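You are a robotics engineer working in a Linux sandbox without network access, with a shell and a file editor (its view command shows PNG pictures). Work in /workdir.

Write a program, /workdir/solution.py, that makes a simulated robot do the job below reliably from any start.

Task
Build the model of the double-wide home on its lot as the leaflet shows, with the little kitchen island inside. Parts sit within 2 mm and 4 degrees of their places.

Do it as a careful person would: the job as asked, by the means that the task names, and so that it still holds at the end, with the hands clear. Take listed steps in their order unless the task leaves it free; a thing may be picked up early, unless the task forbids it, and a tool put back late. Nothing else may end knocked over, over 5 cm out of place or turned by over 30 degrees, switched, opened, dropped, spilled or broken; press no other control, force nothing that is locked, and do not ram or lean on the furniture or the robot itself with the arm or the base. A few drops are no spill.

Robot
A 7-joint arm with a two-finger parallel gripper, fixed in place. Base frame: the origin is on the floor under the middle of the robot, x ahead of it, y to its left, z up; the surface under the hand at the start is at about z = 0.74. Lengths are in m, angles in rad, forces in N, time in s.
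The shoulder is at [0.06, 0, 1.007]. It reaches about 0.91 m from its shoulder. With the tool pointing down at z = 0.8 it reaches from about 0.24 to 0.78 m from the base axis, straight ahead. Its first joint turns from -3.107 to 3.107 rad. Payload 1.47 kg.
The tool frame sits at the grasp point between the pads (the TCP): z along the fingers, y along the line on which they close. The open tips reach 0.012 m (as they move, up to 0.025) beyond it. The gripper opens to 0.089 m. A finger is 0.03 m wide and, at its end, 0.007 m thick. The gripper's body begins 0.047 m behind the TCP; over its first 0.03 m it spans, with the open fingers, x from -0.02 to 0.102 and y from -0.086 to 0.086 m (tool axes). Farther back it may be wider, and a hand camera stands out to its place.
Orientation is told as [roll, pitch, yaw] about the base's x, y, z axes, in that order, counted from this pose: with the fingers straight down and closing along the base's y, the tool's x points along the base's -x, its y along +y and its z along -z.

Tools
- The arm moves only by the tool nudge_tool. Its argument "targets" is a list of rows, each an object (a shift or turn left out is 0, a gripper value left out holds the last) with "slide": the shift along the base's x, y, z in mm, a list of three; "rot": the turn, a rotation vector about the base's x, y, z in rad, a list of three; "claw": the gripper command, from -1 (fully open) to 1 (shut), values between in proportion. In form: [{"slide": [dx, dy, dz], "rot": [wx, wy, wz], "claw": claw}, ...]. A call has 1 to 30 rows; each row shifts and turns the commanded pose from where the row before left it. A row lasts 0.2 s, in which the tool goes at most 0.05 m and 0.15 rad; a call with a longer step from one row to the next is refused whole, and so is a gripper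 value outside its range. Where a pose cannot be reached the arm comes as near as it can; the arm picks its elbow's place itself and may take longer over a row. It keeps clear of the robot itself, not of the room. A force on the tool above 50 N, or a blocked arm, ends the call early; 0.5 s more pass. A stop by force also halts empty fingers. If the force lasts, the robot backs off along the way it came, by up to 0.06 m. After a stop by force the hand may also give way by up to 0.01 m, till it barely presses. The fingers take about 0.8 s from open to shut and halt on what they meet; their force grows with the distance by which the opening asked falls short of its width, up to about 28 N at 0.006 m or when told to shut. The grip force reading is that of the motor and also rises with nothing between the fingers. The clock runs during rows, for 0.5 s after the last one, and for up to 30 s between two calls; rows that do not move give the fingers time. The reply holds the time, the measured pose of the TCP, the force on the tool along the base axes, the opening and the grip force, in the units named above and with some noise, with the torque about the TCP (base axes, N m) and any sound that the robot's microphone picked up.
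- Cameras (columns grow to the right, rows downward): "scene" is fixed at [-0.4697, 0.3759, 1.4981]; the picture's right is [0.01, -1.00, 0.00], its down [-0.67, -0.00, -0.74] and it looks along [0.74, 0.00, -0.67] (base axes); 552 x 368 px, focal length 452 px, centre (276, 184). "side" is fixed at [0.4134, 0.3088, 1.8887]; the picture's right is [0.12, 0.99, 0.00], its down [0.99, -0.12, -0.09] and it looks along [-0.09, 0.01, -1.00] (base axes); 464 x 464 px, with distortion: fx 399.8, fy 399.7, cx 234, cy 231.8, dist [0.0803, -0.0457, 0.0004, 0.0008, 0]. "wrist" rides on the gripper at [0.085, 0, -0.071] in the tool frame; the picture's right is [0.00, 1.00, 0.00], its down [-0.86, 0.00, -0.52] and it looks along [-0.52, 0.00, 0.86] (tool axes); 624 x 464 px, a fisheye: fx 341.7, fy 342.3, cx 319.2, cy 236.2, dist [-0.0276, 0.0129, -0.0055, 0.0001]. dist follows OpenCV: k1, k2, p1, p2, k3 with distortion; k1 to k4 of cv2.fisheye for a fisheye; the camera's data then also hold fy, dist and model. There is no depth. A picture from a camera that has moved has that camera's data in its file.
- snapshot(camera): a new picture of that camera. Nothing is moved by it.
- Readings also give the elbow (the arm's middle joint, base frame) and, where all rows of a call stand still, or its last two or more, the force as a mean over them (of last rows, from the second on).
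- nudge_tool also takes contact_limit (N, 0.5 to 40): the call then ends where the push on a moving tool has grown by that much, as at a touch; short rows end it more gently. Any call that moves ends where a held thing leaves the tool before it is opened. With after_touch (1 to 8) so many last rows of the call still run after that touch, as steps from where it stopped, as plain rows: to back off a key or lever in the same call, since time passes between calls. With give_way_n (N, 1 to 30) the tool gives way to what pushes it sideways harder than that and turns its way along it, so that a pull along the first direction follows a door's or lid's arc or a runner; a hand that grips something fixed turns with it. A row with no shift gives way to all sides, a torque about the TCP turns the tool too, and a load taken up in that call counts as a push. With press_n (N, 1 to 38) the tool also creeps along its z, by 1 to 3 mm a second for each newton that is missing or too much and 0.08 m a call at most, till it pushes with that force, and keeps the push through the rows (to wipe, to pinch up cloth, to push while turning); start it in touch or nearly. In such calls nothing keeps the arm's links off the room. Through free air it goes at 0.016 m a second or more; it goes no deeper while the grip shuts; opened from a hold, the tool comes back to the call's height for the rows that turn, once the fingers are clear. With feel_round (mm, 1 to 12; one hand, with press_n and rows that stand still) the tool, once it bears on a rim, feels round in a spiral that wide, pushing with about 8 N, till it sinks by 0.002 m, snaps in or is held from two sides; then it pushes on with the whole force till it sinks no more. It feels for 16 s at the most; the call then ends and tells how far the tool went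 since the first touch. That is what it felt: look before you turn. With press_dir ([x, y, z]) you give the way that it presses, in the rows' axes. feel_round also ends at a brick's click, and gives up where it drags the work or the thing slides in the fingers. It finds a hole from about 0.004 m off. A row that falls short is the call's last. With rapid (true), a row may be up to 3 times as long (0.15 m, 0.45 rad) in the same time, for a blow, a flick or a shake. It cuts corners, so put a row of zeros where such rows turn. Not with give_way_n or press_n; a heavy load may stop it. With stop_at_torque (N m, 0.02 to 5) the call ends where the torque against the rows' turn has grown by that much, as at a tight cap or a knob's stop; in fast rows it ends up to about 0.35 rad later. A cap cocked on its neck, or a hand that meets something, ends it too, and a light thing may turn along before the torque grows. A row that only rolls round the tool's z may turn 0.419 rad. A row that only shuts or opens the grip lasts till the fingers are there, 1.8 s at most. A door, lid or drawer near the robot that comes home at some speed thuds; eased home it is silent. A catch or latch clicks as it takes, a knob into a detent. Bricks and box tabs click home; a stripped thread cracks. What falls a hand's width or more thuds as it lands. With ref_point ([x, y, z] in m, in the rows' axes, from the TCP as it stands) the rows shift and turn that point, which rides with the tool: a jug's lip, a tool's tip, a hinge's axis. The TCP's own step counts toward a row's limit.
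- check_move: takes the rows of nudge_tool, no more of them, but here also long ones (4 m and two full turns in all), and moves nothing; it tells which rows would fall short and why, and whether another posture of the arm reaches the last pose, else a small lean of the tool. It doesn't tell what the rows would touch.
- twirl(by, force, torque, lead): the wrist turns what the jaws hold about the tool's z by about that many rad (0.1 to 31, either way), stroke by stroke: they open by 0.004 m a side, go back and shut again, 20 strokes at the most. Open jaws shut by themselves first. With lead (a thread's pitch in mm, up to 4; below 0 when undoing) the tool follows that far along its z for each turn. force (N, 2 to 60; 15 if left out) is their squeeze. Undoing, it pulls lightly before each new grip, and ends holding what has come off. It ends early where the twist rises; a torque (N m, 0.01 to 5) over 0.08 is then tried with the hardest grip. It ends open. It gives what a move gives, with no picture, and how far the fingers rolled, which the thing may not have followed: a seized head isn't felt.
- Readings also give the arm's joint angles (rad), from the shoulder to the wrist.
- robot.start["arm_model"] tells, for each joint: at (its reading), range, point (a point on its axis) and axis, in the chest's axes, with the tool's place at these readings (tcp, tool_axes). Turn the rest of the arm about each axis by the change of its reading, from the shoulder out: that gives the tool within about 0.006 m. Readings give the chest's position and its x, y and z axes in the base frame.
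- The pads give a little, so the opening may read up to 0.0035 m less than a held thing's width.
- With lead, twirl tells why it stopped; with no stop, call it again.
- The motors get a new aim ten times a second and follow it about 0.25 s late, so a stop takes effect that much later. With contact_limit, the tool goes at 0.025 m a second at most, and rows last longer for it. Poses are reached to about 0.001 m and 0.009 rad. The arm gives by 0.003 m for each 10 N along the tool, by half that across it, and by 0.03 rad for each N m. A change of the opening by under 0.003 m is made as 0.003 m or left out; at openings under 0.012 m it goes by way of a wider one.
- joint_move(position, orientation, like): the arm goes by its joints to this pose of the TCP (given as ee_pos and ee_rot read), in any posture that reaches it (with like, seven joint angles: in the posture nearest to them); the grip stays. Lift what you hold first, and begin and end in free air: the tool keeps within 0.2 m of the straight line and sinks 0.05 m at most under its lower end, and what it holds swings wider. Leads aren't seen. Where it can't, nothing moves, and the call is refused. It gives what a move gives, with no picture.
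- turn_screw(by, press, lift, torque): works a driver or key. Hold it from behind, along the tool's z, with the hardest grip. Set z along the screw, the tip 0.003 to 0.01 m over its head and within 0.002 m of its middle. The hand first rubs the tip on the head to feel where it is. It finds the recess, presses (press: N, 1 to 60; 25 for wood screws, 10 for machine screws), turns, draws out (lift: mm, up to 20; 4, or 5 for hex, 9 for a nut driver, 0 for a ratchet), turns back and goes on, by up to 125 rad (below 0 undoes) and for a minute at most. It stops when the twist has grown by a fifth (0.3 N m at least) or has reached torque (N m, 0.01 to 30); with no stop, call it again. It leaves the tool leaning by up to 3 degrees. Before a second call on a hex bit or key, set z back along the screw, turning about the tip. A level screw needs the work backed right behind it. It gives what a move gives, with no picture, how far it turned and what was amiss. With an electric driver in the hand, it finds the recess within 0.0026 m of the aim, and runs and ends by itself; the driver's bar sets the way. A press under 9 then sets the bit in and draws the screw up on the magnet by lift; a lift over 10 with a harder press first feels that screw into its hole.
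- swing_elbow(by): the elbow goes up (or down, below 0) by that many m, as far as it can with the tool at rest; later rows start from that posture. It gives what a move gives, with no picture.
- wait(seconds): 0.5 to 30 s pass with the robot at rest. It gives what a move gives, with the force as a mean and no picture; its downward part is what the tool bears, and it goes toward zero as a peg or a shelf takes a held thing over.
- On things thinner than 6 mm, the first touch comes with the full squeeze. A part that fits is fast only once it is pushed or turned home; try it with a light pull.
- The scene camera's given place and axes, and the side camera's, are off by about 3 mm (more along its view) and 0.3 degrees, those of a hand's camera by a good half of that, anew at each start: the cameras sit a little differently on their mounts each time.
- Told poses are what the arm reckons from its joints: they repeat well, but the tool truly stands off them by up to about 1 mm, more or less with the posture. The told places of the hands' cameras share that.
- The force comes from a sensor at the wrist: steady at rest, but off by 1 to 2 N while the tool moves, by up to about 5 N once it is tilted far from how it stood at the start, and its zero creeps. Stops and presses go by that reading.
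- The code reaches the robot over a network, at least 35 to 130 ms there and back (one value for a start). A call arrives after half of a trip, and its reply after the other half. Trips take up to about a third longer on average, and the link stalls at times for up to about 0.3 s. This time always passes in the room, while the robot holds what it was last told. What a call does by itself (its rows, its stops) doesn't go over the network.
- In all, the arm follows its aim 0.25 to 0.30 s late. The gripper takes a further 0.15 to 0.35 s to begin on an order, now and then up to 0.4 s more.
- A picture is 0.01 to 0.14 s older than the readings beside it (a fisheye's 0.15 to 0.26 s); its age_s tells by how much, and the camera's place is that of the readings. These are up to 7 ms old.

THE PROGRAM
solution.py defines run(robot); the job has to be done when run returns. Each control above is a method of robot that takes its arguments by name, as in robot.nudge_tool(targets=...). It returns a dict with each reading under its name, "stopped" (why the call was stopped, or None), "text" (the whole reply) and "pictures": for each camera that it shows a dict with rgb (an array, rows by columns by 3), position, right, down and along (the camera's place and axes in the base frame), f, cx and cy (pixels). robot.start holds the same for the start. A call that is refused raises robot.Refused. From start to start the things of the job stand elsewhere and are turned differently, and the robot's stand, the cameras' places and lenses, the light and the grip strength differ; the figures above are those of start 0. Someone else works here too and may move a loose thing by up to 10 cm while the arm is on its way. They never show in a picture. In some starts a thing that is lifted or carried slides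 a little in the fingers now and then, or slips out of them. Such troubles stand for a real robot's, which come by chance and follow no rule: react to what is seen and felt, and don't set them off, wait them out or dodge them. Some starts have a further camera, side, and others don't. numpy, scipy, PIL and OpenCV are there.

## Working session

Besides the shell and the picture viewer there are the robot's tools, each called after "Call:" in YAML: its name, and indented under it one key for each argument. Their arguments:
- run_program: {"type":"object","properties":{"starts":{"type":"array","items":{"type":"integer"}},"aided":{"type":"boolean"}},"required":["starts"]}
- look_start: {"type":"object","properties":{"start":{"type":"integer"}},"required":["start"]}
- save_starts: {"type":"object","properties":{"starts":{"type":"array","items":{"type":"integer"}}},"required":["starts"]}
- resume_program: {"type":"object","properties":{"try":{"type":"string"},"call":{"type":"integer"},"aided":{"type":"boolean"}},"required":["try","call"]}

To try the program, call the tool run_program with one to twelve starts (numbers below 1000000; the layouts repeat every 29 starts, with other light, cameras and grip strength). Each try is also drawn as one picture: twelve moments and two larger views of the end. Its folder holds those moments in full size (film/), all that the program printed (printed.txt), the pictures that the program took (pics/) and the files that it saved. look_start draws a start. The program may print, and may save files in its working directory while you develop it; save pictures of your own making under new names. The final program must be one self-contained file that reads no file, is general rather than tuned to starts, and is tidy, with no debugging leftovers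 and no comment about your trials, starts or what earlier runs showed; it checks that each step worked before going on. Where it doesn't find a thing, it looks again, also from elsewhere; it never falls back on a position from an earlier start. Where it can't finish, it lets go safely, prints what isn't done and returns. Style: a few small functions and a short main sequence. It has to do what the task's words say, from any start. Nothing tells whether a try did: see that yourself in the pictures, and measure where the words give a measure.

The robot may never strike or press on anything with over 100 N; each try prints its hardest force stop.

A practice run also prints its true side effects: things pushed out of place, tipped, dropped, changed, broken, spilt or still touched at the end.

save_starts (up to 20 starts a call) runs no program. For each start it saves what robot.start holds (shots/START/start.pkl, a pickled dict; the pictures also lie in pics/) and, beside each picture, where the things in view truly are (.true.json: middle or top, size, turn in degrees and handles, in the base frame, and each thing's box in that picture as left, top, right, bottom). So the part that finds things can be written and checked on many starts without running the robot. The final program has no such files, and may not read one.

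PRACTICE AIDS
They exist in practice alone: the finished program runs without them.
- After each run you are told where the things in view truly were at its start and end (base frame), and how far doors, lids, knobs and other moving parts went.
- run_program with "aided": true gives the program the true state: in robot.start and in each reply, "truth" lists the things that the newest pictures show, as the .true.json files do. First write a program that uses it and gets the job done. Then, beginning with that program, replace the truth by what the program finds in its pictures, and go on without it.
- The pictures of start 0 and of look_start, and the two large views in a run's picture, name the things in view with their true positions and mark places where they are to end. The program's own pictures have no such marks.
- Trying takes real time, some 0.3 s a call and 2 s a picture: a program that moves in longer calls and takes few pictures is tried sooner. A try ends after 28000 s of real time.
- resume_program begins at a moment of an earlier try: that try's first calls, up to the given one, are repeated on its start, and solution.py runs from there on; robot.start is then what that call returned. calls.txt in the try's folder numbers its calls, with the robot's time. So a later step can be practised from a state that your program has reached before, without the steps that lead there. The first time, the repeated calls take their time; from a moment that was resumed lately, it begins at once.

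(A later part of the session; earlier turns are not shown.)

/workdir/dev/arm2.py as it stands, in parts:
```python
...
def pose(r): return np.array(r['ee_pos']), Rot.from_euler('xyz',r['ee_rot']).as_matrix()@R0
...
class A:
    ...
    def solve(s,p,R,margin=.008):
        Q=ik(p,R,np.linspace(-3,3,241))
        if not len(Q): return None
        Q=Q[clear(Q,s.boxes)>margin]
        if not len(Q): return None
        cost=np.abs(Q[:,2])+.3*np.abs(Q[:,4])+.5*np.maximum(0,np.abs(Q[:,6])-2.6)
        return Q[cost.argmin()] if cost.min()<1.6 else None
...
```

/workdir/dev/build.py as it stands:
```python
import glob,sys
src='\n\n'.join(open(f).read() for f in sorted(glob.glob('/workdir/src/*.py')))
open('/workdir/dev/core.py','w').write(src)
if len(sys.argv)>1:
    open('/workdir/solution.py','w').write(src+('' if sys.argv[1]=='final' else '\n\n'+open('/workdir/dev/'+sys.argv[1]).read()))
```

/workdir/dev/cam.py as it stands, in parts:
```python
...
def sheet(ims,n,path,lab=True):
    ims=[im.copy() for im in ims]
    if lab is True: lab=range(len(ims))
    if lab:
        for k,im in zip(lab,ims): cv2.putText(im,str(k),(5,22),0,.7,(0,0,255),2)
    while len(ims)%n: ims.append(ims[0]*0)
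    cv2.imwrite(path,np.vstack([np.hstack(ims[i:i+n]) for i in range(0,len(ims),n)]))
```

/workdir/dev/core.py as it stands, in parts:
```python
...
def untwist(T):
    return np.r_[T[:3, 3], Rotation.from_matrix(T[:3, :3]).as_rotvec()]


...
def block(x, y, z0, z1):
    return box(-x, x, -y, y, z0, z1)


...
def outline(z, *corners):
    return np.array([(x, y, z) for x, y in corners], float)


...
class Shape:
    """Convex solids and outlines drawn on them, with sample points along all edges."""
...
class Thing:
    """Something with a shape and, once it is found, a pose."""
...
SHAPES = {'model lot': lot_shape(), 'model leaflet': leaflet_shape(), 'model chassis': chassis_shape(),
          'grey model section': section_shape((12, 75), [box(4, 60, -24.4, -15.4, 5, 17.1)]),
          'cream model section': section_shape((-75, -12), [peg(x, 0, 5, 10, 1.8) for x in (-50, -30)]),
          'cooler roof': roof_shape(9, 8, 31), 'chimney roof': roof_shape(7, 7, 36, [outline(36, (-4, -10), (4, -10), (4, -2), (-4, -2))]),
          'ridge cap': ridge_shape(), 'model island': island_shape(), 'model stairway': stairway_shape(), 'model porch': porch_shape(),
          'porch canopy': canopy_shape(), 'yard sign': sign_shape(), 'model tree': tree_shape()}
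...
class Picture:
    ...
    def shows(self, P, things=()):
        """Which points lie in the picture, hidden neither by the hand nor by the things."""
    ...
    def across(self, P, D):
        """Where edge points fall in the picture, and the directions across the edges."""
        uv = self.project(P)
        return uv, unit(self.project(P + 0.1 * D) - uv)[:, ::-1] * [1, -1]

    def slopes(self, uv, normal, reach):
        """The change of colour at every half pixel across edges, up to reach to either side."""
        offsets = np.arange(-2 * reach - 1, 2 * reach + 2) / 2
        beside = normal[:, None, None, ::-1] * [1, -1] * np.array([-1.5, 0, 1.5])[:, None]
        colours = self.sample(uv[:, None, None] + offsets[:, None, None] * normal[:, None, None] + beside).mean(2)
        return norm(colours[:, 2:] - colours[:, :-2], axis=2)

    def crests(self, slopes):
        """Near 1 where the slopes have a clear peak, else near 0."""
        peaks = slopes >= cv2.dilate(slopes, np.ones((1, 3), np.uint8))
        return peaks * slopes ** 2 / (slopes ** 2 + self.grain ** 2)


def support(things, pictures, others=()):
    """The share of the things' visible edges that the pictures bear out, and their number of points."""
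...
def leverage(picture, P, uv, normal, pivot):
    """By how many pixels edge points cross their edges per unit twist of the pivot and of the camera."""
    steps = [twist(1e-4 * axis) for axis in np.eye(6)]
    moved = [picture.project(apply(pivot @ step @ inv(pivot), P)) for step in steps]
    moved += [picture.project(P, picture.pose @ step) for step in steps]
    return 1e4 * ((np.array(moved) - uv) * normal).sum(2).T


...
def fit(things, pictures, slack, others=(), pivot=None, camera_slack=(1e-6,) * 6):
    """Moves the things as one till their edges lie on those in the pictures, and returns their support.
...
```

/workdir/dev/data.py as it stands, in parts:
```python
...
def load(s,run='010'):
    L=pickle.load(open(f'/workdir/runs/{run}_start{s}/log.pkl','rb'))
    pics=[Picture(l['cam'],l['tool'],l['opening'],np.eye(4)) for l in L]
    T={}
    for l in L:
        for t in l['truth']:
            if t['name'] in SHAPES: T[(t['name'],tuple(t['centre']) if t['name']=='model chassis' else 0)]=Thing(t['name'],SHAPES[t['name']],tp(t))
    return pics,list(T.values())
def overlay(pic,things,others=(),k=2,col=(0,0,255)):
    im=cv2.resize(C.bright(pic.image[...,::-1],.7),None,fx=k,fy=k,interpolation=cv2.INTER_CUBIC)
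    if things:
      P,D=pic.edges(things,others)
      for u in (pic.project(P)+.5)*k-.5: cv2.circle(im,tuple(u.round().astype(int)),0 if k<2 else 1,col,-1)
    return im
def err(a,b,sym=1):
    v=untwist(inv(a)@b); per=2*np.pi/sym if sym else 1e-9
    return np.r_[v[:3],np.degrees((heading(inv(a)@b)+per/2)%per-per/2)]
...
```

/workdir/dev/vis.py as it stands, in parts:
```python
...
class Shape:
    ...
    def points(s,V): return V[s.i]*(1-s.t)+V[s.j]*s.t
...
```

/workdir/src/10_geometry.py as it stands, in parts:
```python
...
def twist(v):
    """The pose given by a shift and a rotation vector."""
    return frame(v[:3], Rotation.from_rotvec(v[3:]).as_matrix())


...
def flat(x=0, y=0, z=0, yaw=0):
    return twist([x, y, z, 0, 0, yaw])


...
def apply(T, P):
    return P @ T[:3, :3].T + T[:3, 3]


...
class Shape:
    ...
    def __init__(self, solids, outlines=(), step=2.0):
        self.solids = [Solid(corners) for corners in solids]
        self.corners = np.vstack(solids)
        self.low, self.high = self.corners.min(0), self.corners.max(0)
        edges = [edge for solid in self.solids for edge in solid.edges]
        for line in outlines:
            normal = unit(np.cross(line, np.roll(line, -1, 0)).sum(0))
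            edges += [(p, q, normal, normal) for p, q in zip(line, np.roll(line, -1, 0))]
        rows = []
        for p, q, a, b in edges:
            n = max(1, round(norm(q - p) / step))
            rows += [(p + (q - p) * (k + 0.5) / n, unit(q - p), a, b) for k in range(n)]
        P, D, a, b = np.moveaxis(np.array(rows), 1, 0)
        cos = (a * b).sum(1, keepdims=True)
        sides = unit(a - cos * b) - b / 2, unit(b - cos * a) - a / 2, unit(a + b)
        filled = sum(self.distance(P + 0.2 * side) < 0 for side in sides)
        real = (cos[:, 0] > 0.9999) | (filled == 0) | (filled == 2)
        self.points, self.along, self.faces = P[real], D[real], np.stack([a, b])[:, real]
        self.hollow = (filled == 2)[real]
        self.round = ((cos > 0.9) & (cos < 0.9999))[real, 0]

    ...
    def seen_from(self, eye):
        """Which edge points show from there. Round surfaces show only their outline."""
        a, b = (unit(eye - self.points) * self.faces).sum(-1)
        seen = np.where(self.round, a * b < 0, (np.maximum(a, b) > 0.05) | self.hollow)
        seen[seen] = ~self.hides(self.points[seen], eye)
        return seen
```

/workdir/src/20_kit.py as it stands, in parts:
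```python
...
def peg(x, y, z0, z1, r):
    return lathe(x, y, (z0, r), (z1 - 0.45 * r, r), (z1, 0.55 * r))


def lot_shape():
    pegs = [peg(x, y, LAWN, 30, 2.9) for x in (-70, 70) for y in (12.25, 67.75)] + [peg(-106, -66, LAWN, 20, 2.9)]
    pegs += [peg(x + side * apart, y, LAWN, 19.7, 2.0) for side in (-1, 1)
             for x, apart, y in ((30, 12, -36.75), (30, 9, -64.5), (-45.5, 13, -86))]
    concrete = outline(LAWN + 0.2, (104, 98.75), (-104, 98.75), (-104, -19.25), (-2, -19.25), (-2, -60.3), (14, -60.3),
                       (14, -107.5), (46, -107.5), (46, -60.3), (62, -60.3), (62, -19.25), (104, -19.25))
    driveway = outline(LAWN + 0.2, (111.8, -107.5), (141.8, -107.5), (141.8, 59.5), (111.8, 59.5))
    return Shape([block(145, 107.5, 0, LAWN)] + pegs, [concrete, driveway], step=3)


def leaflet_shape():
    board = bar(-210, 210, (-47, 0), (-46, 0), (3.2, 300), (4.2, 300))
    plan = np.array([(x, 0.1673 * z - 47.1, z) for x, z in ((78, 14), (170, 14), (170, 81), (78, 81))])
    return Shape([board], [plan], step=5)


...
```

```bash
cd /workdir; cat > dev/t8.py <<'E'
from data import *
ims=[]
for s in(29,30,36,41,43,50,55):
    pics,T=load(s); tr={t.name:t for t in T}
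    lot=Thing('model lot',SHAPES['model lot'],tr['model lot'].pose.copy()); leaf=Thing('l',SHAPES['model leaflet'],tr['model leaflet'].pose)
    cal=pics[1:5]
    for k in range(2): sc=fit([lot],cal,[2,2,.01,.0005,.0005,.01],[leaf],camera_slack=[3,3,3,.005,.005,.005])
    X=inv(cal[0].told)@cal[0].pose
    print(s,round(sc,2),'X',untwist(X)*[1,1,1,1e3,1e3,1e3],'lot',err(tr['model lot'].pose,lot.pose))
    for p in pics:
        p.pose=p.told@X; t=Thing('',lot.shape,lot.pose); sc=fit([t],[p],[2,2,2,.01,.01,.01],[leaf]); print('     ',round(sc,2),untwist(inv(lot.pose)@t.pose)*[1,1,1,1e3,1e3,1e3])
    pickle.dump(X,open(f'dev/X{s}.pkl','wb'))
    if s==36: C.sheet([overlay(p,[lot],[leaf],1.5) for p in pics[:4]],2,'view/a.png')
E
python3 dev/t8.py
```

```text
29 0.57 X [-0.26 -1.59 -1.43 -6.08  2.29  4.64] lot [ 0.16 -0.41  0.    0.02]
      0.81 [-2.48 -0.4  -5.34 -2.27  1.55  5.17]
      0.79 [ 1.25  2.25 -1.91  1.13  2.74  7.35]
      0.8 [ 0.59 -0.63 -2.71 -4.18 -5.55  4.44]
      0.81 [-0.59  0.15 -3.2  -5.33  7.17  7.92]
      0.83 [ -1.16  -0.72  -2.52 -12.11   3.01   1.41]
      0.85 [  1.57  -1.55  -1.37 -11.07 -12.68   3.27]
      0.9 [  1.25  -1.32  -1.29   2.39 -11.43  10.75]
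      0.87 [-2.75 -0.35 -2.76 -8.19  1.8   3.52]
      0.86 [-4.82  1.39 -3.38  0.16  5.89 -4.25]
30 0.51 X [ 0.14 -0.65 -0.77 -3.21  0.79  7.29] lot [-1.   -1.85 -0.   -0.4 ]
      0.85 [ 1.83 -2.28 -3.17  0.25 -7.31 -3.01]
      0.8 [ 2.94  2.31 -1.82 -5.49 10.1  -2.8 ]
      0.83 [ 1.79 -0.44 -4.07 -1.63 -3.24 -5.39]
      0.82 [ 1.1   3.15 -3.11 -5.73  4.44 -4.23]
      0.84 [  0.     1.28  -2.74 -11.97   1.93  -5.3 ]
      0.89 [  3.31  -1.25  -1.21 -12.77  -9.76  -3.92]
      0.91 [ 1.32 -1.02  0.83  6.63 -2.96  2.45]
36 0.58 X [ 0.87 -0.16 -1.52 -0.71 -1.09  4.82] lot [-0.79 -0.5  -0.   -0.5 ]
      0.78 [-0.25 -1.08 -3.55  7.22  0.74 -0.65]
      0.76 [ 1.59  2.08 -1.84 -1.38  1.08 -2.01]
      0.79 [ 1.65 -0.83 -2.24 -4.94 -2.26 -4.88]
      0.79 [-0.34  1.17 -1.95  0.76  5.95 -5.25]
      0.79 [-0.41  0.19 -1.81 -5.72  3.69 -1.78]
      0.8 [ 1.38 -1.26 -2.54 -0.39 -6.75 -3.36]
      0.86 [  1.7   -1.34  -1.61  -0.7  -11.5   -2.28]
      0.79 [-2.28  0.37 -1.63 -3.54  5.57 -4.9 ]
      0.79 [-4.22  1.4  -1.1   1.42 10.48 -2.46]
41 0.7 X [-0.12  1.64 -2.27  3.03  1.97 -1.14] lot [ 0.18  1.43 -0.   -0.27]
      0.81 [ 1.26 -1.12 -4.07 -1.09 -1.53 -0.26]
      0.78 [ 0.9   0.41 -1.56  3.82 -0.4  -4.4 ]
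      0.81 [ 0.02 -0.18 -0.85 -4.3   2.74 -1.37]
      0.79 [ 0.32 -0.41 -0.93 -1.38  0.05 -0.11]
      0.79 [ 0.7  -0.27 -1.08 -3.63  2.37 -2.99]
      0.83 [-1.5  -0.59  0.18 -2.95  2.18 -1.6 ]
      0.8 [-2.35 -1.31  0.4  -1.57  6.16 -1.39]
      0.87 [ 2.3   1.52 -1.84  0.1   2.42 -2.29]
      0.89 [ 3.56  0.03 -1.12 -6.62 -3.07 -7.25]
43 0.45 X [-0.9   0.84 -0.91  2.01  2.6  -4.03] lot [-0.28  1.02 -0.   -0.48]
      0.73 [ 2.79  1.17 -4.42  5.72 -2.77 10.45]
      0.72 [-1.35  0.55 -3.53 -5.93  3.28 10.66]
      0.74 [-0.04  2.28 -4.03  1.59  2.57  6.22]
      0.76 [-1.08 -0.61 -3.25 -6.58  0.49  6.74]
      0.72 [-0.39  0.35 -4.39  0.13 -2.21  8.63]
      0.74 [ 2.53  0.41 -2.46 -3.65 -9.45  9.13]
      0.77 [ 2.15  2.    0.13 -1.38 -9.25  2.64]
      0.76 [-1.58 -1.64 -5.19 -0.44 -0.25  5.26]
      0.77 [-2.87 -2.35 -5.49  6.87  4.47  3.71]
50 0.63 X [ 1.28  1.37 -1.66  6.71 -4.19  6.76] lot [ 1.13 -0.99 -0.    0.36]
      0.77 [-1.05  1.23 -4.38 -0.18  2.18  0.04]
      0.76 [ 0.28  2.13 -0.52 -6.33  0.72 -0.43]
      0.77 [ 1.22  0.49 -1.03  3.26  2.94  0.85]
      0.78 [-0.83  0.78 -1.57 -2.32 -2.38 -0.37]
      0.79 [-0.29 -0.33 -1.3   1.59 -1.61  0.77]
      0.83 [ 1.65 -0.7  -1.09 -8.17 -2.07 -1.19]
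      0.86 [ 2.49 -0.98  0.99  5.24 -7.31 -2.55]
      0.82 [-2.95 -0.15 -2.74 -0.98  0.32 -1.61]
      0.85 [-3.79  0.75 -3.28  8.91  4.01 -4.65]
55 0.53 X [-1.17 -1.53 -0.12 -4.99  6.44  0.56] lot [ 1.05  0.2   0.   -0.53]
      0.87 [ -3.95   1.48  -5.48 -10.53  -0.35   4.99]
      0.81 [ 1.78  2.22 -0.41  3.74  7.43  4.66]
      0.84 [ 0.28 -0.88 -1.43  3.87 -4.19  6.17]
      0.83 [-1.13  3.99 -1.82 -6.64  6.71  2.14]
      0.83 [-2.6   1.3  -1.39 -5.31 -6.75  2.09]
      0.87 [ -0.29   0.24  -0.16  -2.3  -14.34   4.26]
      0.92 [ 0.73 -0.52  1.08  0.77 -7.99  6.13]
      0.89 [-4.34  1.87 -2.92 -6.81 -5.3   0.06]
      0.89 [-6.36  2.18 -4.89 -0.99 -0.66 -3.74]
```

```bash
cd /workdir; cat > dev/t9.py <<'E'
from data import *
for s in(29,41,43,55):
    pics,T=load(s)
    for t in T:
        if t.name in('model lot','model chassis','cooler roof','cream model section'):
          row=[]
          for p in pics:
            u=Thing('',t.shape,t.pose); o=[x for x in T if x is not t]
            if support([u],[p],o)[1]<.3*len(t.shape.points): continue
            sc=fit([u],[p],[3,3,3,.003,.003,.02],o); e=p.pose[:3,3]
            row.append(f'{norm(t.pose[:3,3]-e):.0f}:{norm(u.pose[:3,3]-e)-norm(t.pose[:3,3]-e):.1f}({sc:.2f})')
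          print(s,t.name,*row)
pics,T=load(41); p=pics[4]; lot=[t for t in T if t.name=='model lot'][0]; fit([lot],[p],[3,3,3,.003,.003,.02]); cv2.imwrite('view/a.png',overlay(p,[lot],[],4)[300:1700,450:2100])
E
python3 dev/t9.py
```

```text
29 model lot 486:7.0(0.81) 270:4.0(0.79) 270:4.3(0.80) 270:4.6(0.81) 270:4.0(0.83) 385:3.2(0.84) 385:4.8(0.87)
29 model chassis 580:3.2(0.80) 336:1.0(0.92) 384:2.2(0.90) 339:1.9(0.91) 297:1.2(0.77) 381:1.2(0.86)
29 model chassis 632:3.1(0.76) 390:0.7(0.91) 393:1.9(0.91) 296:1.6(0.71)
29 cream model section 687:1.1(0.92) 318:1.1(0.86) 313:1.6(0.88)
29 cooler roof 469:-0.3(0.85) 339:1.6(0.88) 387:1.3(0.83) 341:1.0(0.91) 296:0.6(0.93)
41 model lot 507:6.4(0.81) 270:2.8(0.78) 270:3.1(0.81) 269:3.3(0.79) 270:3.4(0.79) 386:2.4(0.84) 384:4.9(0.87)
41 model chassis 622:0.9(0.80) 348:1.3(0.91) 387:0.7(0.90) 342:1.5(0.90) 294:0.3(0.75) 373:-0.1(0.90)
41 model chassis 673:1.2(0.74) 399:1.3(0.91) 392:1.7(0.89) 292:0.4(0.68) 332:0.8(0.84)
41 cream model section 730:0.5(0.90) 308:0.8(0.80) 302:0.4(0.86)
41 cooler roof 346:-0.1(0.91) 391:-0.8(0.81) 344:-0.2(0.90)
43 model lot 495:6.0(0.73) 270:4.9(0.73) 270:4.8(0.74) 270:4.4(0.76) 270:5.3(0.73) 385:5.2(0.76)
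43 model chassis 471:0.7(0.47) 330:3.2(0.78) 380:2.9(0.78) 335:2.9(0.76) 300:2.7(0.65) 384:3.6(0.74)
43 model chassis 481:0.9(0.57) 387:4.0(0.81) 439:4.3(0.56) 386:3.5(0.75) 293:2.6(0.49) 337:1.2(0.72)
43 cream model section 504:2.8(0.70) 308:2.7(0.79) 307:2.2(0.79)
43 cooler roof 351:1.4(0.83) 385:0.8(0.80) 340:1.2(0.84)
55 model lot 504:6.0(0.87) 270:1.7(0.81) 271:1.9(0.84) 270:1.9(0.84) 270:1.5(0.83) 385:1.3(0.86) 385:3.6(0.89)
55 model chassis 621:0.2(0.84) 344:-2.0(0.94) 394:-0.5(0.94) 347:1.0(0.94) 295:-1.9(0.81) 372:-0.8(0.89)
55 model chassis 671:1.6(0.79) 404:-1.5(0.91) 396:1.2(0.95) 292:-0.6(0.76) 330:-1.8(0.88)
55 cream model section 734:1.5(0.93) 315:0.0(0.91) 301:-1.3(0.89)
55 cooler roof 332:0.9(0.91) 382:-0.5(0.84) 336:-2.5(0.93)
```

View /workdir/view/a.png

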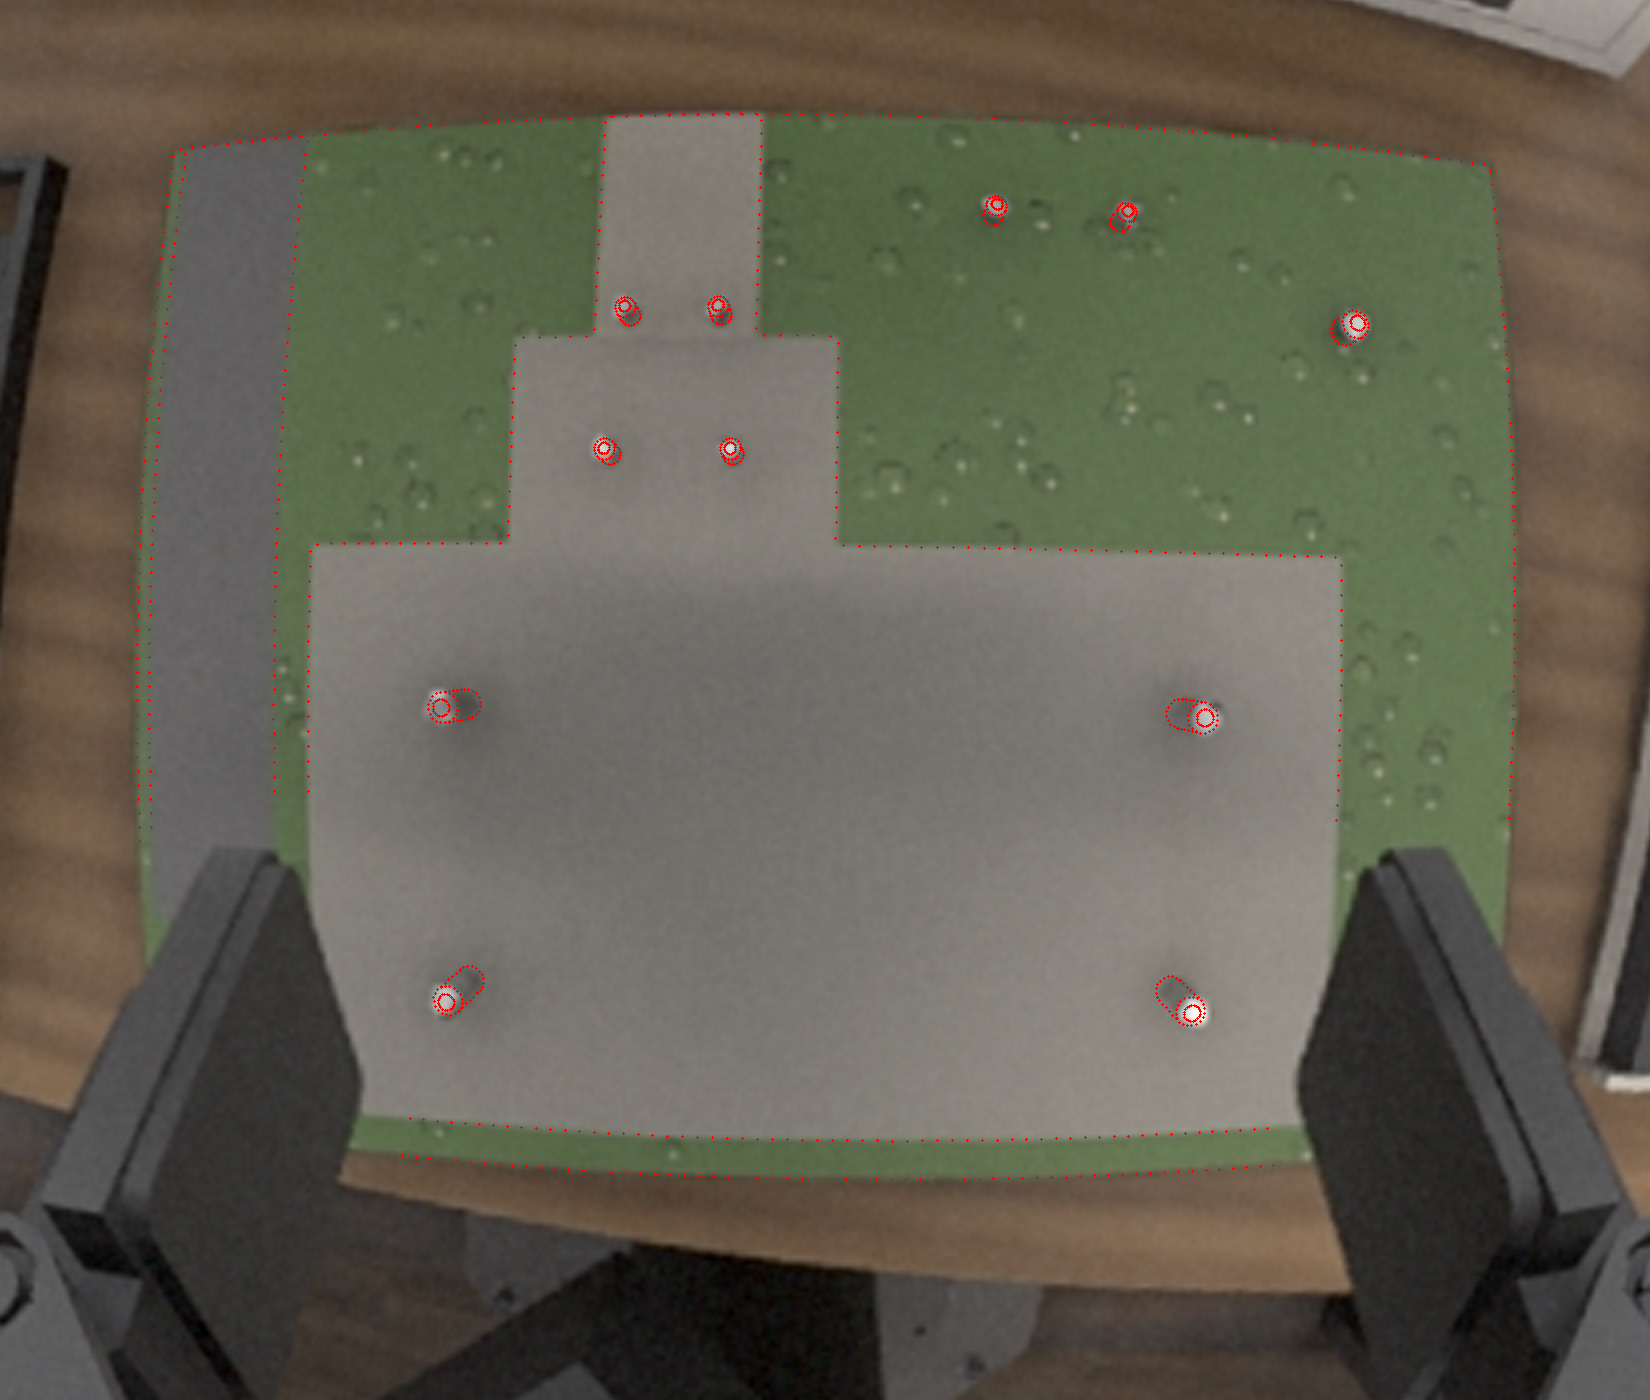

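```bash
cd /workdir; cat dev/fit2.py | head -60; python3 - <<'E'
import pickle,glob,os
for d in sorted(glob.glob('/workdir/runs/00[5-9]*')):
    print(d,[f for f in os.listdir(d) if f.endswith('.pkl')])
    for f in glob.glob(d+'/*.pkl'):
        L=pickle.load(open(f,'rb')); print(len(L),list(L[0].keys()),[l.get('tag') for l in L][:60])
E
```

```text
from fitdim import *
class Pin(Pic):
    def project(s,P): return np.stack([s.c['cx']+s.c['f']*P[...,0]/P[...,2],s.c['cy']+s.c['f']*P[...,1]/P[...,2]],-1)
def old(run,name,idx=None,he=np.zeros(6)):
    out=[]
    for i,(t,p,th) in enumerate(data(run)):
        if (t==name if idx is None else i in idx):
            out.append((p,inv(p.T@twist(he))@tpose([t for t in th if t['name']==name][0])))
    return out
def new(run,name,tags=('before','open','shut','under')):
    out=[]
    for l in pickle.load(open(f'../runs/{run}/log.pkl','rb')):
        if not l['tag'].startswith(name): continue
        k=l['tag'][len(name):].split()[0]
        if k!='under':
            T=tpose(min([t for t in l['truth'] if t['name']==name],key=lambda t:np.linalg.norm(np.array(t['centre'][:2])*1000-l['tool'][:2,3]))); H=inv(l['tool'])@T; p=Pic(l['cam'],dict(opening=l['opening']/1000))
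        else: p=Pin(l['cam']); p.hand=[]; T=l['tool']@H
        if k in tags: out.append((p,inv(p.T)@T))
    return out
def fit2(name,V,fixed=(),over={},show=None,crop=(300,200),zoom=2,its=(7,6,5,4,3,2.5,2,1.5,1.5,1.2,1.2),free=3):
    f=NAMES[name]; p0={**defaults(f),**over}; keys=[k for k in p0 if k not in fixed]; nk=len(keys)
    x=np.zeros(nk+6*len(V)); sig=np.r_[[1.]*nk,np.concatenate([[4]*3+[.01]*3 if isinstance(p,Pin) else [1.2]*3+[.004,.004,.01] for p,C in V])]
    par=lambda x:{**p0,**{k:p0[k]+x[i] for i,k in enumerate(keys)}}
    Cs=lambda x:[C@twist(x[nk+6*k:nk+6+6*k]) for k,(p,C) in enumerate(V)]
    sh=Shape(*f(**p0),step=1.5)
    for it,reach in enumerate(its):
        P=sh.points(verts(f,par(x))); ms=[]
        for (p,_),C in zip(V,Cs(x)):
            v=visible(p,sh,C); ms.append((v,*match(p,apply(C,P[v]),sh.D[v]@C[:3,:3].T,reach)))
        def res(x):
            P=sh.points(verts(f,par(x)))
            return np.concatenate([((p.project(apply(C,P[v]))-q)*nn).sum(1) for (p,_),C,(v,q,nn,w) in zip(V,Cs(x),ms)])
        w=np.concatenate([m[3] for m in ms]); r=res(x); J=np.stack([(res(x+np.eye(len(x))[k]*sig[k]*.01)-r)/.01 for k in range(len(x))],1)
        pr=np.ones(len(x)); pr[:nk]=1e5 if it<free else 1; d=np.zeros(len(x))
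        for _ in range(6):
            W=w/(1+((r+J@d)/(reach*.25))**2); H=J.T@(J*W[:,None])+np.diag(pr); d=-np.linalg.solve(H,J.T@(W*r)+pr*x/sig)
        x=x+d*sig
    sd=np.sqrt(np.diag(inv(H)))*sig; pp=par(x)
    print(name,len(V),'median res %.2f'%np.median(np.abs(r[w>.5])),'mean pose',x[nk:].reshape(-1,6)[:,:3].mean(0))
    print('  ',', '.join(f'{k}={pp[k]:.2f}'+('' if sd[i]<.15 else f'(±{sd[i]:.1f})') for i,k in enumerate(keys)))
    ims=[];P=sh.points(verts(f,pp))
    for i,((p,_),C,m) in enumerate(zip(V,Cs(x),ms)):
        if show is not None and i not in show and i-len(V) not in show: continue
        uv=p.project(apply(C,P[m[0]])); c=(uv.min(0)+uv.max(0))/2; cw,ch=crop
        im=cv2.resize(cv2.getRectSubPix(cm.bright(p.c['rgb'][...,::-1],.6),(cw,ch),tuple(map(float,c))),None,fx=zoom,fy=zoom,interpolation=cv2.INTER_CUBIC)
        for u in uv: cv2.circle(im,tuple(np.round((((u-c)+[cw/2,ch/2])*zoom-.5)*4).astype(int)),3,(0,0,255),-1,cv2.LINE_AA,2)
        ims.append(cv2.rotate(im,cv2.ROTATE_180))
    return ims
he11=np.r_[1.3,-.3,1.5,.001,.0018,-.003]; he14=np.r_[-1.2,-.4,1.1,-.005,.0025,.0018]; he24=np.r_[.3,-1,-.15,-.0005,.001,0]
/workdir/runs/005_start11 []
/workdir/runs/006_start11 ['log.pkl']
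46 ['tag', 'cam', 'read', 'truth'] ['cooler roof', 'cooler roof', 'cooler roof', 'cooler roof', 'cooler roof', 'cooler roof', 'chimney roof', 'chimney roof', 'chimney roof', 'chimney roof', 'chimney roof', 'chimney roof', 'ridge cap', 'ridge cap', 'ridge cap', 'ridge cap', 'ridge cap', 'ridge cap', 'yard sign', 'yard sign', 'yard sign', 'yard sign', 'porch canopy', 'porch canopy', 'porch canopy', 'porch canopy', 'model tree', 'model tree', 'model tree', 'model tree', 'model porch', 'model porch', 'model porch', 'model porch', 'model stairway', 'model stairway', 'model stairway', 'model stairway', 'model island', 'model island', 'model island', 'model island', 'grey model section', 'grey model section', 'grey model section', 'grey model section']
/workdir/runs/007_start14 ['log.pkl']
27 ['tag', 'cam', 'read', 'truth'] ['model stairway 270 5 0.16', 'model stairway 315 45 0.16', 'model stairway 45 45 0.16', 'model stairway 90 65 0.16', 'model stairway 135 45 0.16', 'model stairway 225 45 0.16', 'yard sign 135 45 0.11', 'yard sign 90 5 0.125', 'yard sign 180 65 0.11', 'yard sign 0 5 0.14', 'yard sign 90 65 0.11', 'yard sign 45 45 0.125', 'yard sign 0 65 0.11', 'yard sign 315 45 0.125', 'yard sign 225 45 0.125', 'yard sign 270 5 0.14', 'yard sign 180 5 0.14', 'grey model section 180 5 0.14', 'grey model section 135 45 0.14', 'grey model section 90 65 0.14', 'grey model section 180 65 0.11', 'grey model section 225 45 0.14', 'grey model section 315 45 0.14', 'grey model section 270 5 0.16', 'grey model section 0 65 0.11', 'grey model section 0 5 0.14', 'grey model section 45 45 0.14']
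/workdir/runs/007_start21 ['log.pkl']
14 ['tag', 'cam', 'read', 'truth'] ['model island 180 5 0.16', 'model island 90 5 0.16', 'model island 135 45 0.16', 'model island 45 45 0.14', 'model island 315 45 0.16', 'model island 225 45 0.11', 'model tree 225 45 0.11', 'model tree 0 5 0.125', 'model tree 270 65 0.11', 'model tree 315 45 0.11', 'model tree 45 45 0.11', 'model tree 135 45 0.11', 'model tree 180 65 0.11', 'model tree 90 5 0.125']
/workdir/runs/007_start24 ['log.pkl']
21 ['tag', 'cam', 'read', 'truth'] ['porch canopy 90 65 0.14', 'porch canopy 45 45 0.14', 'porch canopy 0 5 0.11', 'porch canopy 0 65 0.11', 'porch canopy 315 45 0.14', 'porch canopy 270 5 0.125', 'porch canopy 225 45 0.14', 'porch canopy 180 65 0.11', 'porch canopy 135 45 0.14', 'porch canopy 180 5 0.125', 'porch canopy 90 5 0.11', 'ridge cap 90 5 0.16', 'ridge cap 45 45 0.14', 'ridge cap 0 65 0.14', 'ridge cap 90 65 0.125', 'ridge cap 270 65 0.125', 'ridge cap 225 45 0.14', 'ridge cap 180 5 0.16', 'model porch 45 45 0.11', 'model porch 90 65 0.14', 'model porch 315 45 0.16']
/workdir/runs/008_start14 ['log.pkl']
20 ['tag', 'cam', 'tool', 'opening', 'q', 'truth'] ['yard sign before', 'yard sign open', 'yard sign shut', 'yard sign under 3', 'yard sign back', 'model stairway before', 'model stairway open', 'model stairway shut', 'model stairway under 1', 'model stairway under 5', 'model stairway back', 'cream model section before', 'cream model section open', 'cream model section shut', 'cream model section back', 'porch canopy before', 'porch canopy open', 'porch canopy shut', 'porch canopy under 3', 'porch canopy back']
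/workdir/runs/008_start21 ['log.pkl']
12 ['tag', 'cam', 'tool', 'opening', 'q', 'truth'] ['model island before', 'model island open', 'model island shut', 'model island back', 'model tree before', 'model tree open', 'model tree shut', 'model tree back', 'model porch before', 'model porch open', 'model porch shut', 'model porch back']
/workdir/runs/008_start24 ['log.pkl']
18 ['tag', 'cam', 'tool', 'opening', 'q', 'truth'] ['cooler roof before', 'cooler roof open', 'cooler roof shut', 'cooler roof back', 'chimney roof before', 'chimney roof open', 'chimney roof shut', 'chimney roof back', 'ridge cap before', 'ridge cap open', 'ridge cap shut', 'ridge cap back', 'model chassis before', 'model chassis open', 'model chassis shut', 'model chassis under 1', 'model chassis under 5', 'model chassis back']
/workdir/runs/009_start14 ['log.pkl']
48 ['tag', 'cam', 'tool', 'opening', 'q', 'truth'] ['cooler roof before', 'cooler roof open', 'cooler roof shut', 'cooler roof under 0', 'cooler roof under 1', 'cooler roof under 4', 'cooler roof under 5', 'cooler roof back', 'chimney roof before', 'chimney roof open', 'chimney roof shut', 'chimney roof under 0', 'chimney roof under 1', 'chimney roof under 4', 'chimney roof under 5', 'chimney roof back', 'ridge cap before', 'ridge cap open', 'ridge cap shut', 'ridge cap under 0', 'ridge cap under 2', 'ridge cap under 3', 'ridge cap back', 'model island before', 'model island open', 'model island shut', 'model island under 0', 'model island under 2', 'model island under 3', 'model island back', 'cream model section before', 'cream model section open', 'cream model section shut', 'cream model section under 0', 'cream model section under 1', 'cream model section under 3', 'cream model section under 4', 'cream model section under 5', 'cream model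 section back', 'model tree before', 'model tree open', 'model tree shut', 'model tree under 0', 'model tree under 1', 'model tree under 2', 'model tree under 3', 'model tree under 5', 'model tree back']
```

```bash
cd /workdir; python3 - <<'E'
p='/workdir/src/10_geometry.py'; s=open(p).read()
s=s.replace('''        rows = []
        for p, q, a, b in edges:
            n = max(1, round(norm(q - p) / step))
            rows +=''','''        rows, run = [], 0.0
        for p, q, a, b in edges:
            n, run = divmod(run + norm(q - p) / step, 1)
            rows +=''').replace("for k in range(n)]\n        P, D","for k in range(int(n))]\n        P, D")
open(p,'w').write(s)
E
python3 dev/build.py
cat > dev/t10.py <<'E'
from data import *
pegs=[(x,y) for x in (-70,70) for y in (12.25,67.75)]+[(-106,-66)]+[(x+s*a,y) for s in(-1,1) for x,a,y in ((30, 12, -36.75), (30, 9, -64.5), (-45.5, 13, -86))]
sh=SHAPES['model lot']; keys={}; B=[]
for P,D in zip(sh.points,sh.along):
    d=norm(np.array(pegs)-P[:2],axis=1); row=[]
    if d.min()<3.2:
        k=int(d.argmin()); row=[(('peg',pegs[k],0),0),(('peg',pegs[k],1),1)]+([(('top',k<4),2)] if P[2]>17 else [(('z',12.2),2)])
    else: row=[((('x','y','z')[a],round(P[a],2)),a) for a in range(3) if abs(D[a])<.01]
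    B.append([(keys.setdefault(k,len(keys)),a) for k,a in row])
M=np.zeros((len(B),3,len(keys)))
for i,r in enumerate(B):
    for k,a in r: M[i,a,k]=1
P0=sh.points.copy(); dims=np.zeros(len(keys))
S={s:load(s) for s in(29,30,36,41,43,50,55)}
X={s:np.zeros(6) for s in S}
for s,(pics,T) in S.items():
    T[:]=[t for t in T]
for it,reach in enumerate((5,4,3,3,2,2,2,2)):
    HH=np.eye(len(keys))/1.5**2; gg=-dims/1.5**2; blocks={}; res=[]
    for s,(pics,T) in S.items():
        use=[t for t in T if t.name in('model lot','model chassis','cream model section','grey model section','model porch')]
        n=6+3*len(use); N=n+len(keys); H=np.zeros((N,N)); g=np.zeros(N)
        pr=np.array([2,2,2,.005,.005,.005])**-2.; H[:6,:6]+=np.diag(pr); g[:6]-=pr*X[s]; H[6:n,6:n]+=np.eye(n-6)*1e-2
        for p in pics:
            p.pose=p.told@twist(X[s])
            for k,t in enumerate(use):
                seen=np.flatnonzero(t.shape.seen_from(apply(inv(t.pose),p.pose[:3,3])))
                L=t.shape.points[seen]+(M[seen]@dims if t.shape is sh else 0); P=apply(t.pose,L); D=t.shape.along[seen]@t.pose[:3,:3].T
                ok=p.shows(P,[o for o in T if o is not t])&(norm(P-p.pose[:3,3],axis=1)<520); P,D,seen=P[ok],D[ok],seen[ok]
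                if len(P)<20: continue
                uv,nn=p.across(P,D); sl=p.slopes(uv,nn,reach); rows=np.arange(len(P))
                cr=p.crests(sl)[:,1:-1]*np.exp(-(np.arange(1-2*reach,2*reach)/reach)**2/2); kk=cr.argmax(1); a,b,c=(sl[rows,kk+j] for j in range(3))
                off=(kk+1)/2-reach+np.clip((a-c)/np.minimum(a-2*b+c,-1e-6),-1,1)/4; w=cr[rows,kk]**2/(1+(4*off/reach)**2)
                lev=leverage(p,P,uv,nn,t.pose); J=np.zeros((len(P),N)); J[:,:6]=lev[:,6:]; J[:,6+3*k:9+3*k]=lev[:,[0,1,5]]
                if t.shape is sh: J[:,n:]=np.einsum('na,nak->nk',lev[:,:3],M[seen]); res.append(off[w>.3])
                H+=(J.T*w)@J; g+=(J.T*w)@off
        A=inv(H[:n,:n]); HH+=H[n:,n:]-H[n:,:n]@A@H[:n,n:]; gg+=g[n:]-H[n:,:n]@A@g[:n]; blocks[s]=(A,H[:n,n:],g[:n],use)
    d=np.linalg.solve(HH,gg); dims+=d
    for s,(A,Hc,g,use) in blocks.items():
        x=A@(g-Hc@d); X[s]+=x[:6]
        for k,t in enumerate(use): t.pose=t.pose@flat(x[6+3*k],x[7+3*k],0,x[8+3*k])
    print(it,np.median(abs(np.concatenate(res))))
sd=np.sqrt(np.diag(inv(HH)))
for k,i in sorted(keys.items(),key=str): print(k,round(dims[i],2),'→',round((k[1][k[2]] if k[0]=='peg' else k[1])+dims[i],2))
for s in X: print(s,X[s]*[1,1,1,1e3,1e3,1e3]); pickle.dump(twist(X[s]),open(f'dev/X{s}.pkl','wb'))
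E
python3 dev/t10.py | sed 's/np.float64//g' | column -c 200
```

```text
bash: column: command not found
```

```bash
cd /workdir; python3 dev/t10.py | sed 's/np.float64//g'
```

```text
0 0.5690602734684944
1 0.48855122551321983
2 0.34827136993408203
3 0.3523847162723541
4 0.26593951880931854
5 0.25902920961380005
6 0.25469350814819336
7 0.25267748534679413
('peg', (-106, -66), 0) -0.12 → -106.12
('peg', (-106, -66), 1) 0.41 → -65.59
('peg', (-32.5, -86), 0) 0.39 → -32.11
('peg', (-32.5, -86), 1) 0.28 → -85.72
('peg', (-58.5, -86), 0) 0.13 → -58.37
('peg', (-58.5, -86), 1) 0.23 → -85.77
('peg', (-70, 12.25), 0) 0.06 → -69.94
('peg', (-70, 12.25), 1) -0.03 → 12.22
('peg', (-70, 67.75), 0) -0.22 → -70.22
('peg', (-70, 67.75), 1) -0.46 → 67.29
('peg', (18, -36.75), 0) -0.39 → 17.61
('peg', (18, -36.75), 1) 0.26 → -36.49
('peg', (21, -64.5), 0) 0.09 → 21.09
('peg', (21, -64.5), 1) 0.39 → -64.11
('peg', (39, -64.5), 0) -0.03 → 38.97
('peg', (39, -64.5), 1) 0.38 → -64.12
('peg', (42, -36.75), 0) -0.05 → 41.95
('peg', (42, -36.75), 1) 0.08 → -36.67
('peg', (70, 12.25), 0) -0.13 → 69.87
('peg', (70, 12.25), 1) -0.03 → 12.22
('peg', (70, 67.75), 0) -0.19 → 69.81
('peg', (70, 67.75), 1) -0.27 → 67.48
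('top', False) -0.58 → -0.58
('top', True) -0.1 → 0.9
('x', (-104.0)) 0.79 → -103.21
('x', (-145.0)) 0.72 → -144.28
('x', (-2.0)) 0.03 → -1.97
('x', (104.0)) -0.75 → 103.25
('x', (111.8)) -0.84 → 110.96
('x', (14.0)) -0.23 → 13.77
('x', (141.8)) 1.72 → 143.52
('x', (145.0)) -0.56 → 144.44
('x', (46.0)) -0.14 → 45.86
('x', (62.0)) -0.29 → 61.71
('y', (-107.5)) 0.56 → -106.94
('y', (-19.25)) 0.21 → -19.04
('y', (-60.3)) 0.57 → -59.73
('y', (107.5)) -1.13 → 106.37
('y', (59.5)) -0.48 → 59.02
('y', (98.75)) -0.96 → 97.79
('z', 12.2) -0.48 → 11.72
('z', (0.0)) -0.48 → -0.48
('z', (12.0)) -1.05 → 10.95
29 [-0.07 -1.02 -0.99 -3.62  3.78  1.62]
30 [ 0.47  0.29 -0.2   0.81  2.19 -0.2 ]
36 [ 0.37 -0.44 -1.17 -0.68  3.85  1.66]
41 [ 0.01  1.41 -0.94  1.58  1.32  0.76]
43 [-0.23  0.67 -1.74 -0.09 -2.25  0.52]
50 [ 1.83 -0.78 -0.39  0.69 -5.21  4.92]
55 [ 1.54  0.83  1.06  3.82 -0.27 -2.71]
```

```bash
cd /workdir; python3 - <<'E'
p='/workdir/src/20_kit.py'; s=open(p).read()
a=s.index('def lot_shape'); b=s.index('def leaflet_shape')
s=s[:a]+'''def lot_shape():
    pegs = [peg(x, y, 11, 30, 2.9) for x in (-70, 70) for y in (12.25, 67.5)] + [peg(-106, -65.6, 11, 19.5, 2.9)]
    pegs += [peg(x + side * apart, y, 11, 19.2, 2.0) for side in (-1, 1)
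             for x, apart, y in ((30, 12, -36.6), (30, 9, -64.1), (-45.3, 13, -85.75))]
    concrete = outline(11.75, (103.2, 97.8), (-103.2, 97.8), (-103.2, -19), (-1.85, -19), (-1.85, -59.7), (14, -59.7),
                       (14, -106.7), (46, -106.7), (46, -59.7), (61.85, -59.7), (61.85, -19), (103.2, -19))
    driveway = outline(11.75, (111, -106.7), (141, -106.7), (141, 59), (111, 59))
    return Shape([block(144.3, 106.7, 0, 11.2)] + pegs, [concrete, driveway], step=3)


'''+s[b:]
open(p,'w').write(s)
E
python3 dev/build.py; python3 dev/t8.py | awk 'NR<22 || /X/'
```

```text
29 0.65 X [ 1.08  1.15 -1.03  3.59 -1.39 -5.17] lot [-0.47 -1.04 -0.    0.81]
      0.83 [-1.4   0.87 -1.28  7.64 -0.08  0.18]
      0.82 [ 1.45  2.18 -0.25 -5.01 -7.8  -0.87]
      0.85 [ 0.93  0.27 -0.92 -6.13  4.86 -0.86]
      0.87 [ 0.25  0.42 -1.3   3.7  -5.08  2.36]
      0.88 [-0.31 -0.24 -0.6  -0.21  4.62 -3.12]
      0.89 [ 0.88  1.97 -0.92  0.9   0.97  0.96]
      0.92 [-0.43  2.48 -1.5  -1.32 -5.59 -6.2 ]
      0.9 [ 0.25 -1.78 -0.17  2.47  4.43  0.68]
      0.88 [-0.47 -1.64 -0.99  4.73  2.23 -5.92]
30 0.74 X [ 1.36 -0.52 -0.77 -2.22 -0.02 -3.74] lot [ 0.64 -0.52 -0.    0.01]
      0.83 [ 0.25 -0.09 -0.33 -0.97 -3.67  0.12]
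      0.83 [ 0.43  0.68 -0.92  0.27 -3.44 -4.22]
      0.87 [-0.56 -0.83 -2.1  -2.32 -3.25 -1.51]
      0.87 [ 0.05  0.88 -0.81 -3.1   3.71 -1.48]
      0.89 [-0.7   0.08 -0.47 -9.34  1.64 -1.94]
      0.92 [ 1.51  0.73  0.69 -4.61 -5.11  1.83]
      0.93 [ 1.13  1.06 -0.09  3.87  0.71  0.1 ]
36 0.76 X [ 0.5   0.15 -0.85  1.42  2.73  2.8 ] lot [-0.59 -0.17  0.   -0.56]
      0.8 [-0.15  0.61 -1.24  6.79 -0.29  2.64]
      0.8 [ 0.61  0.83 -0.58 -0.36  1.95  2.01]
41 0.77 X [-0.35  1.28 -0.93  1.88  3.21 -9.74] lot [0.35 1.07 0.   0.13]
43 0.7 X [-0.26  0.82 -2.21 -0.2  -1.1   1.03] lot [-1.26  0.56 -0.   -0.35]
50 0.78 X [ 0.87  0.54 -0.55  6.17 -2.15  2.91] lot [ 1.2  -0.51 -0.    0.53]
55 0.61 X [ 0.57  0.01  0.41  1.88 -0.4   0.26] lot [ 0.52  1.9   0.   -0.4 ]
```

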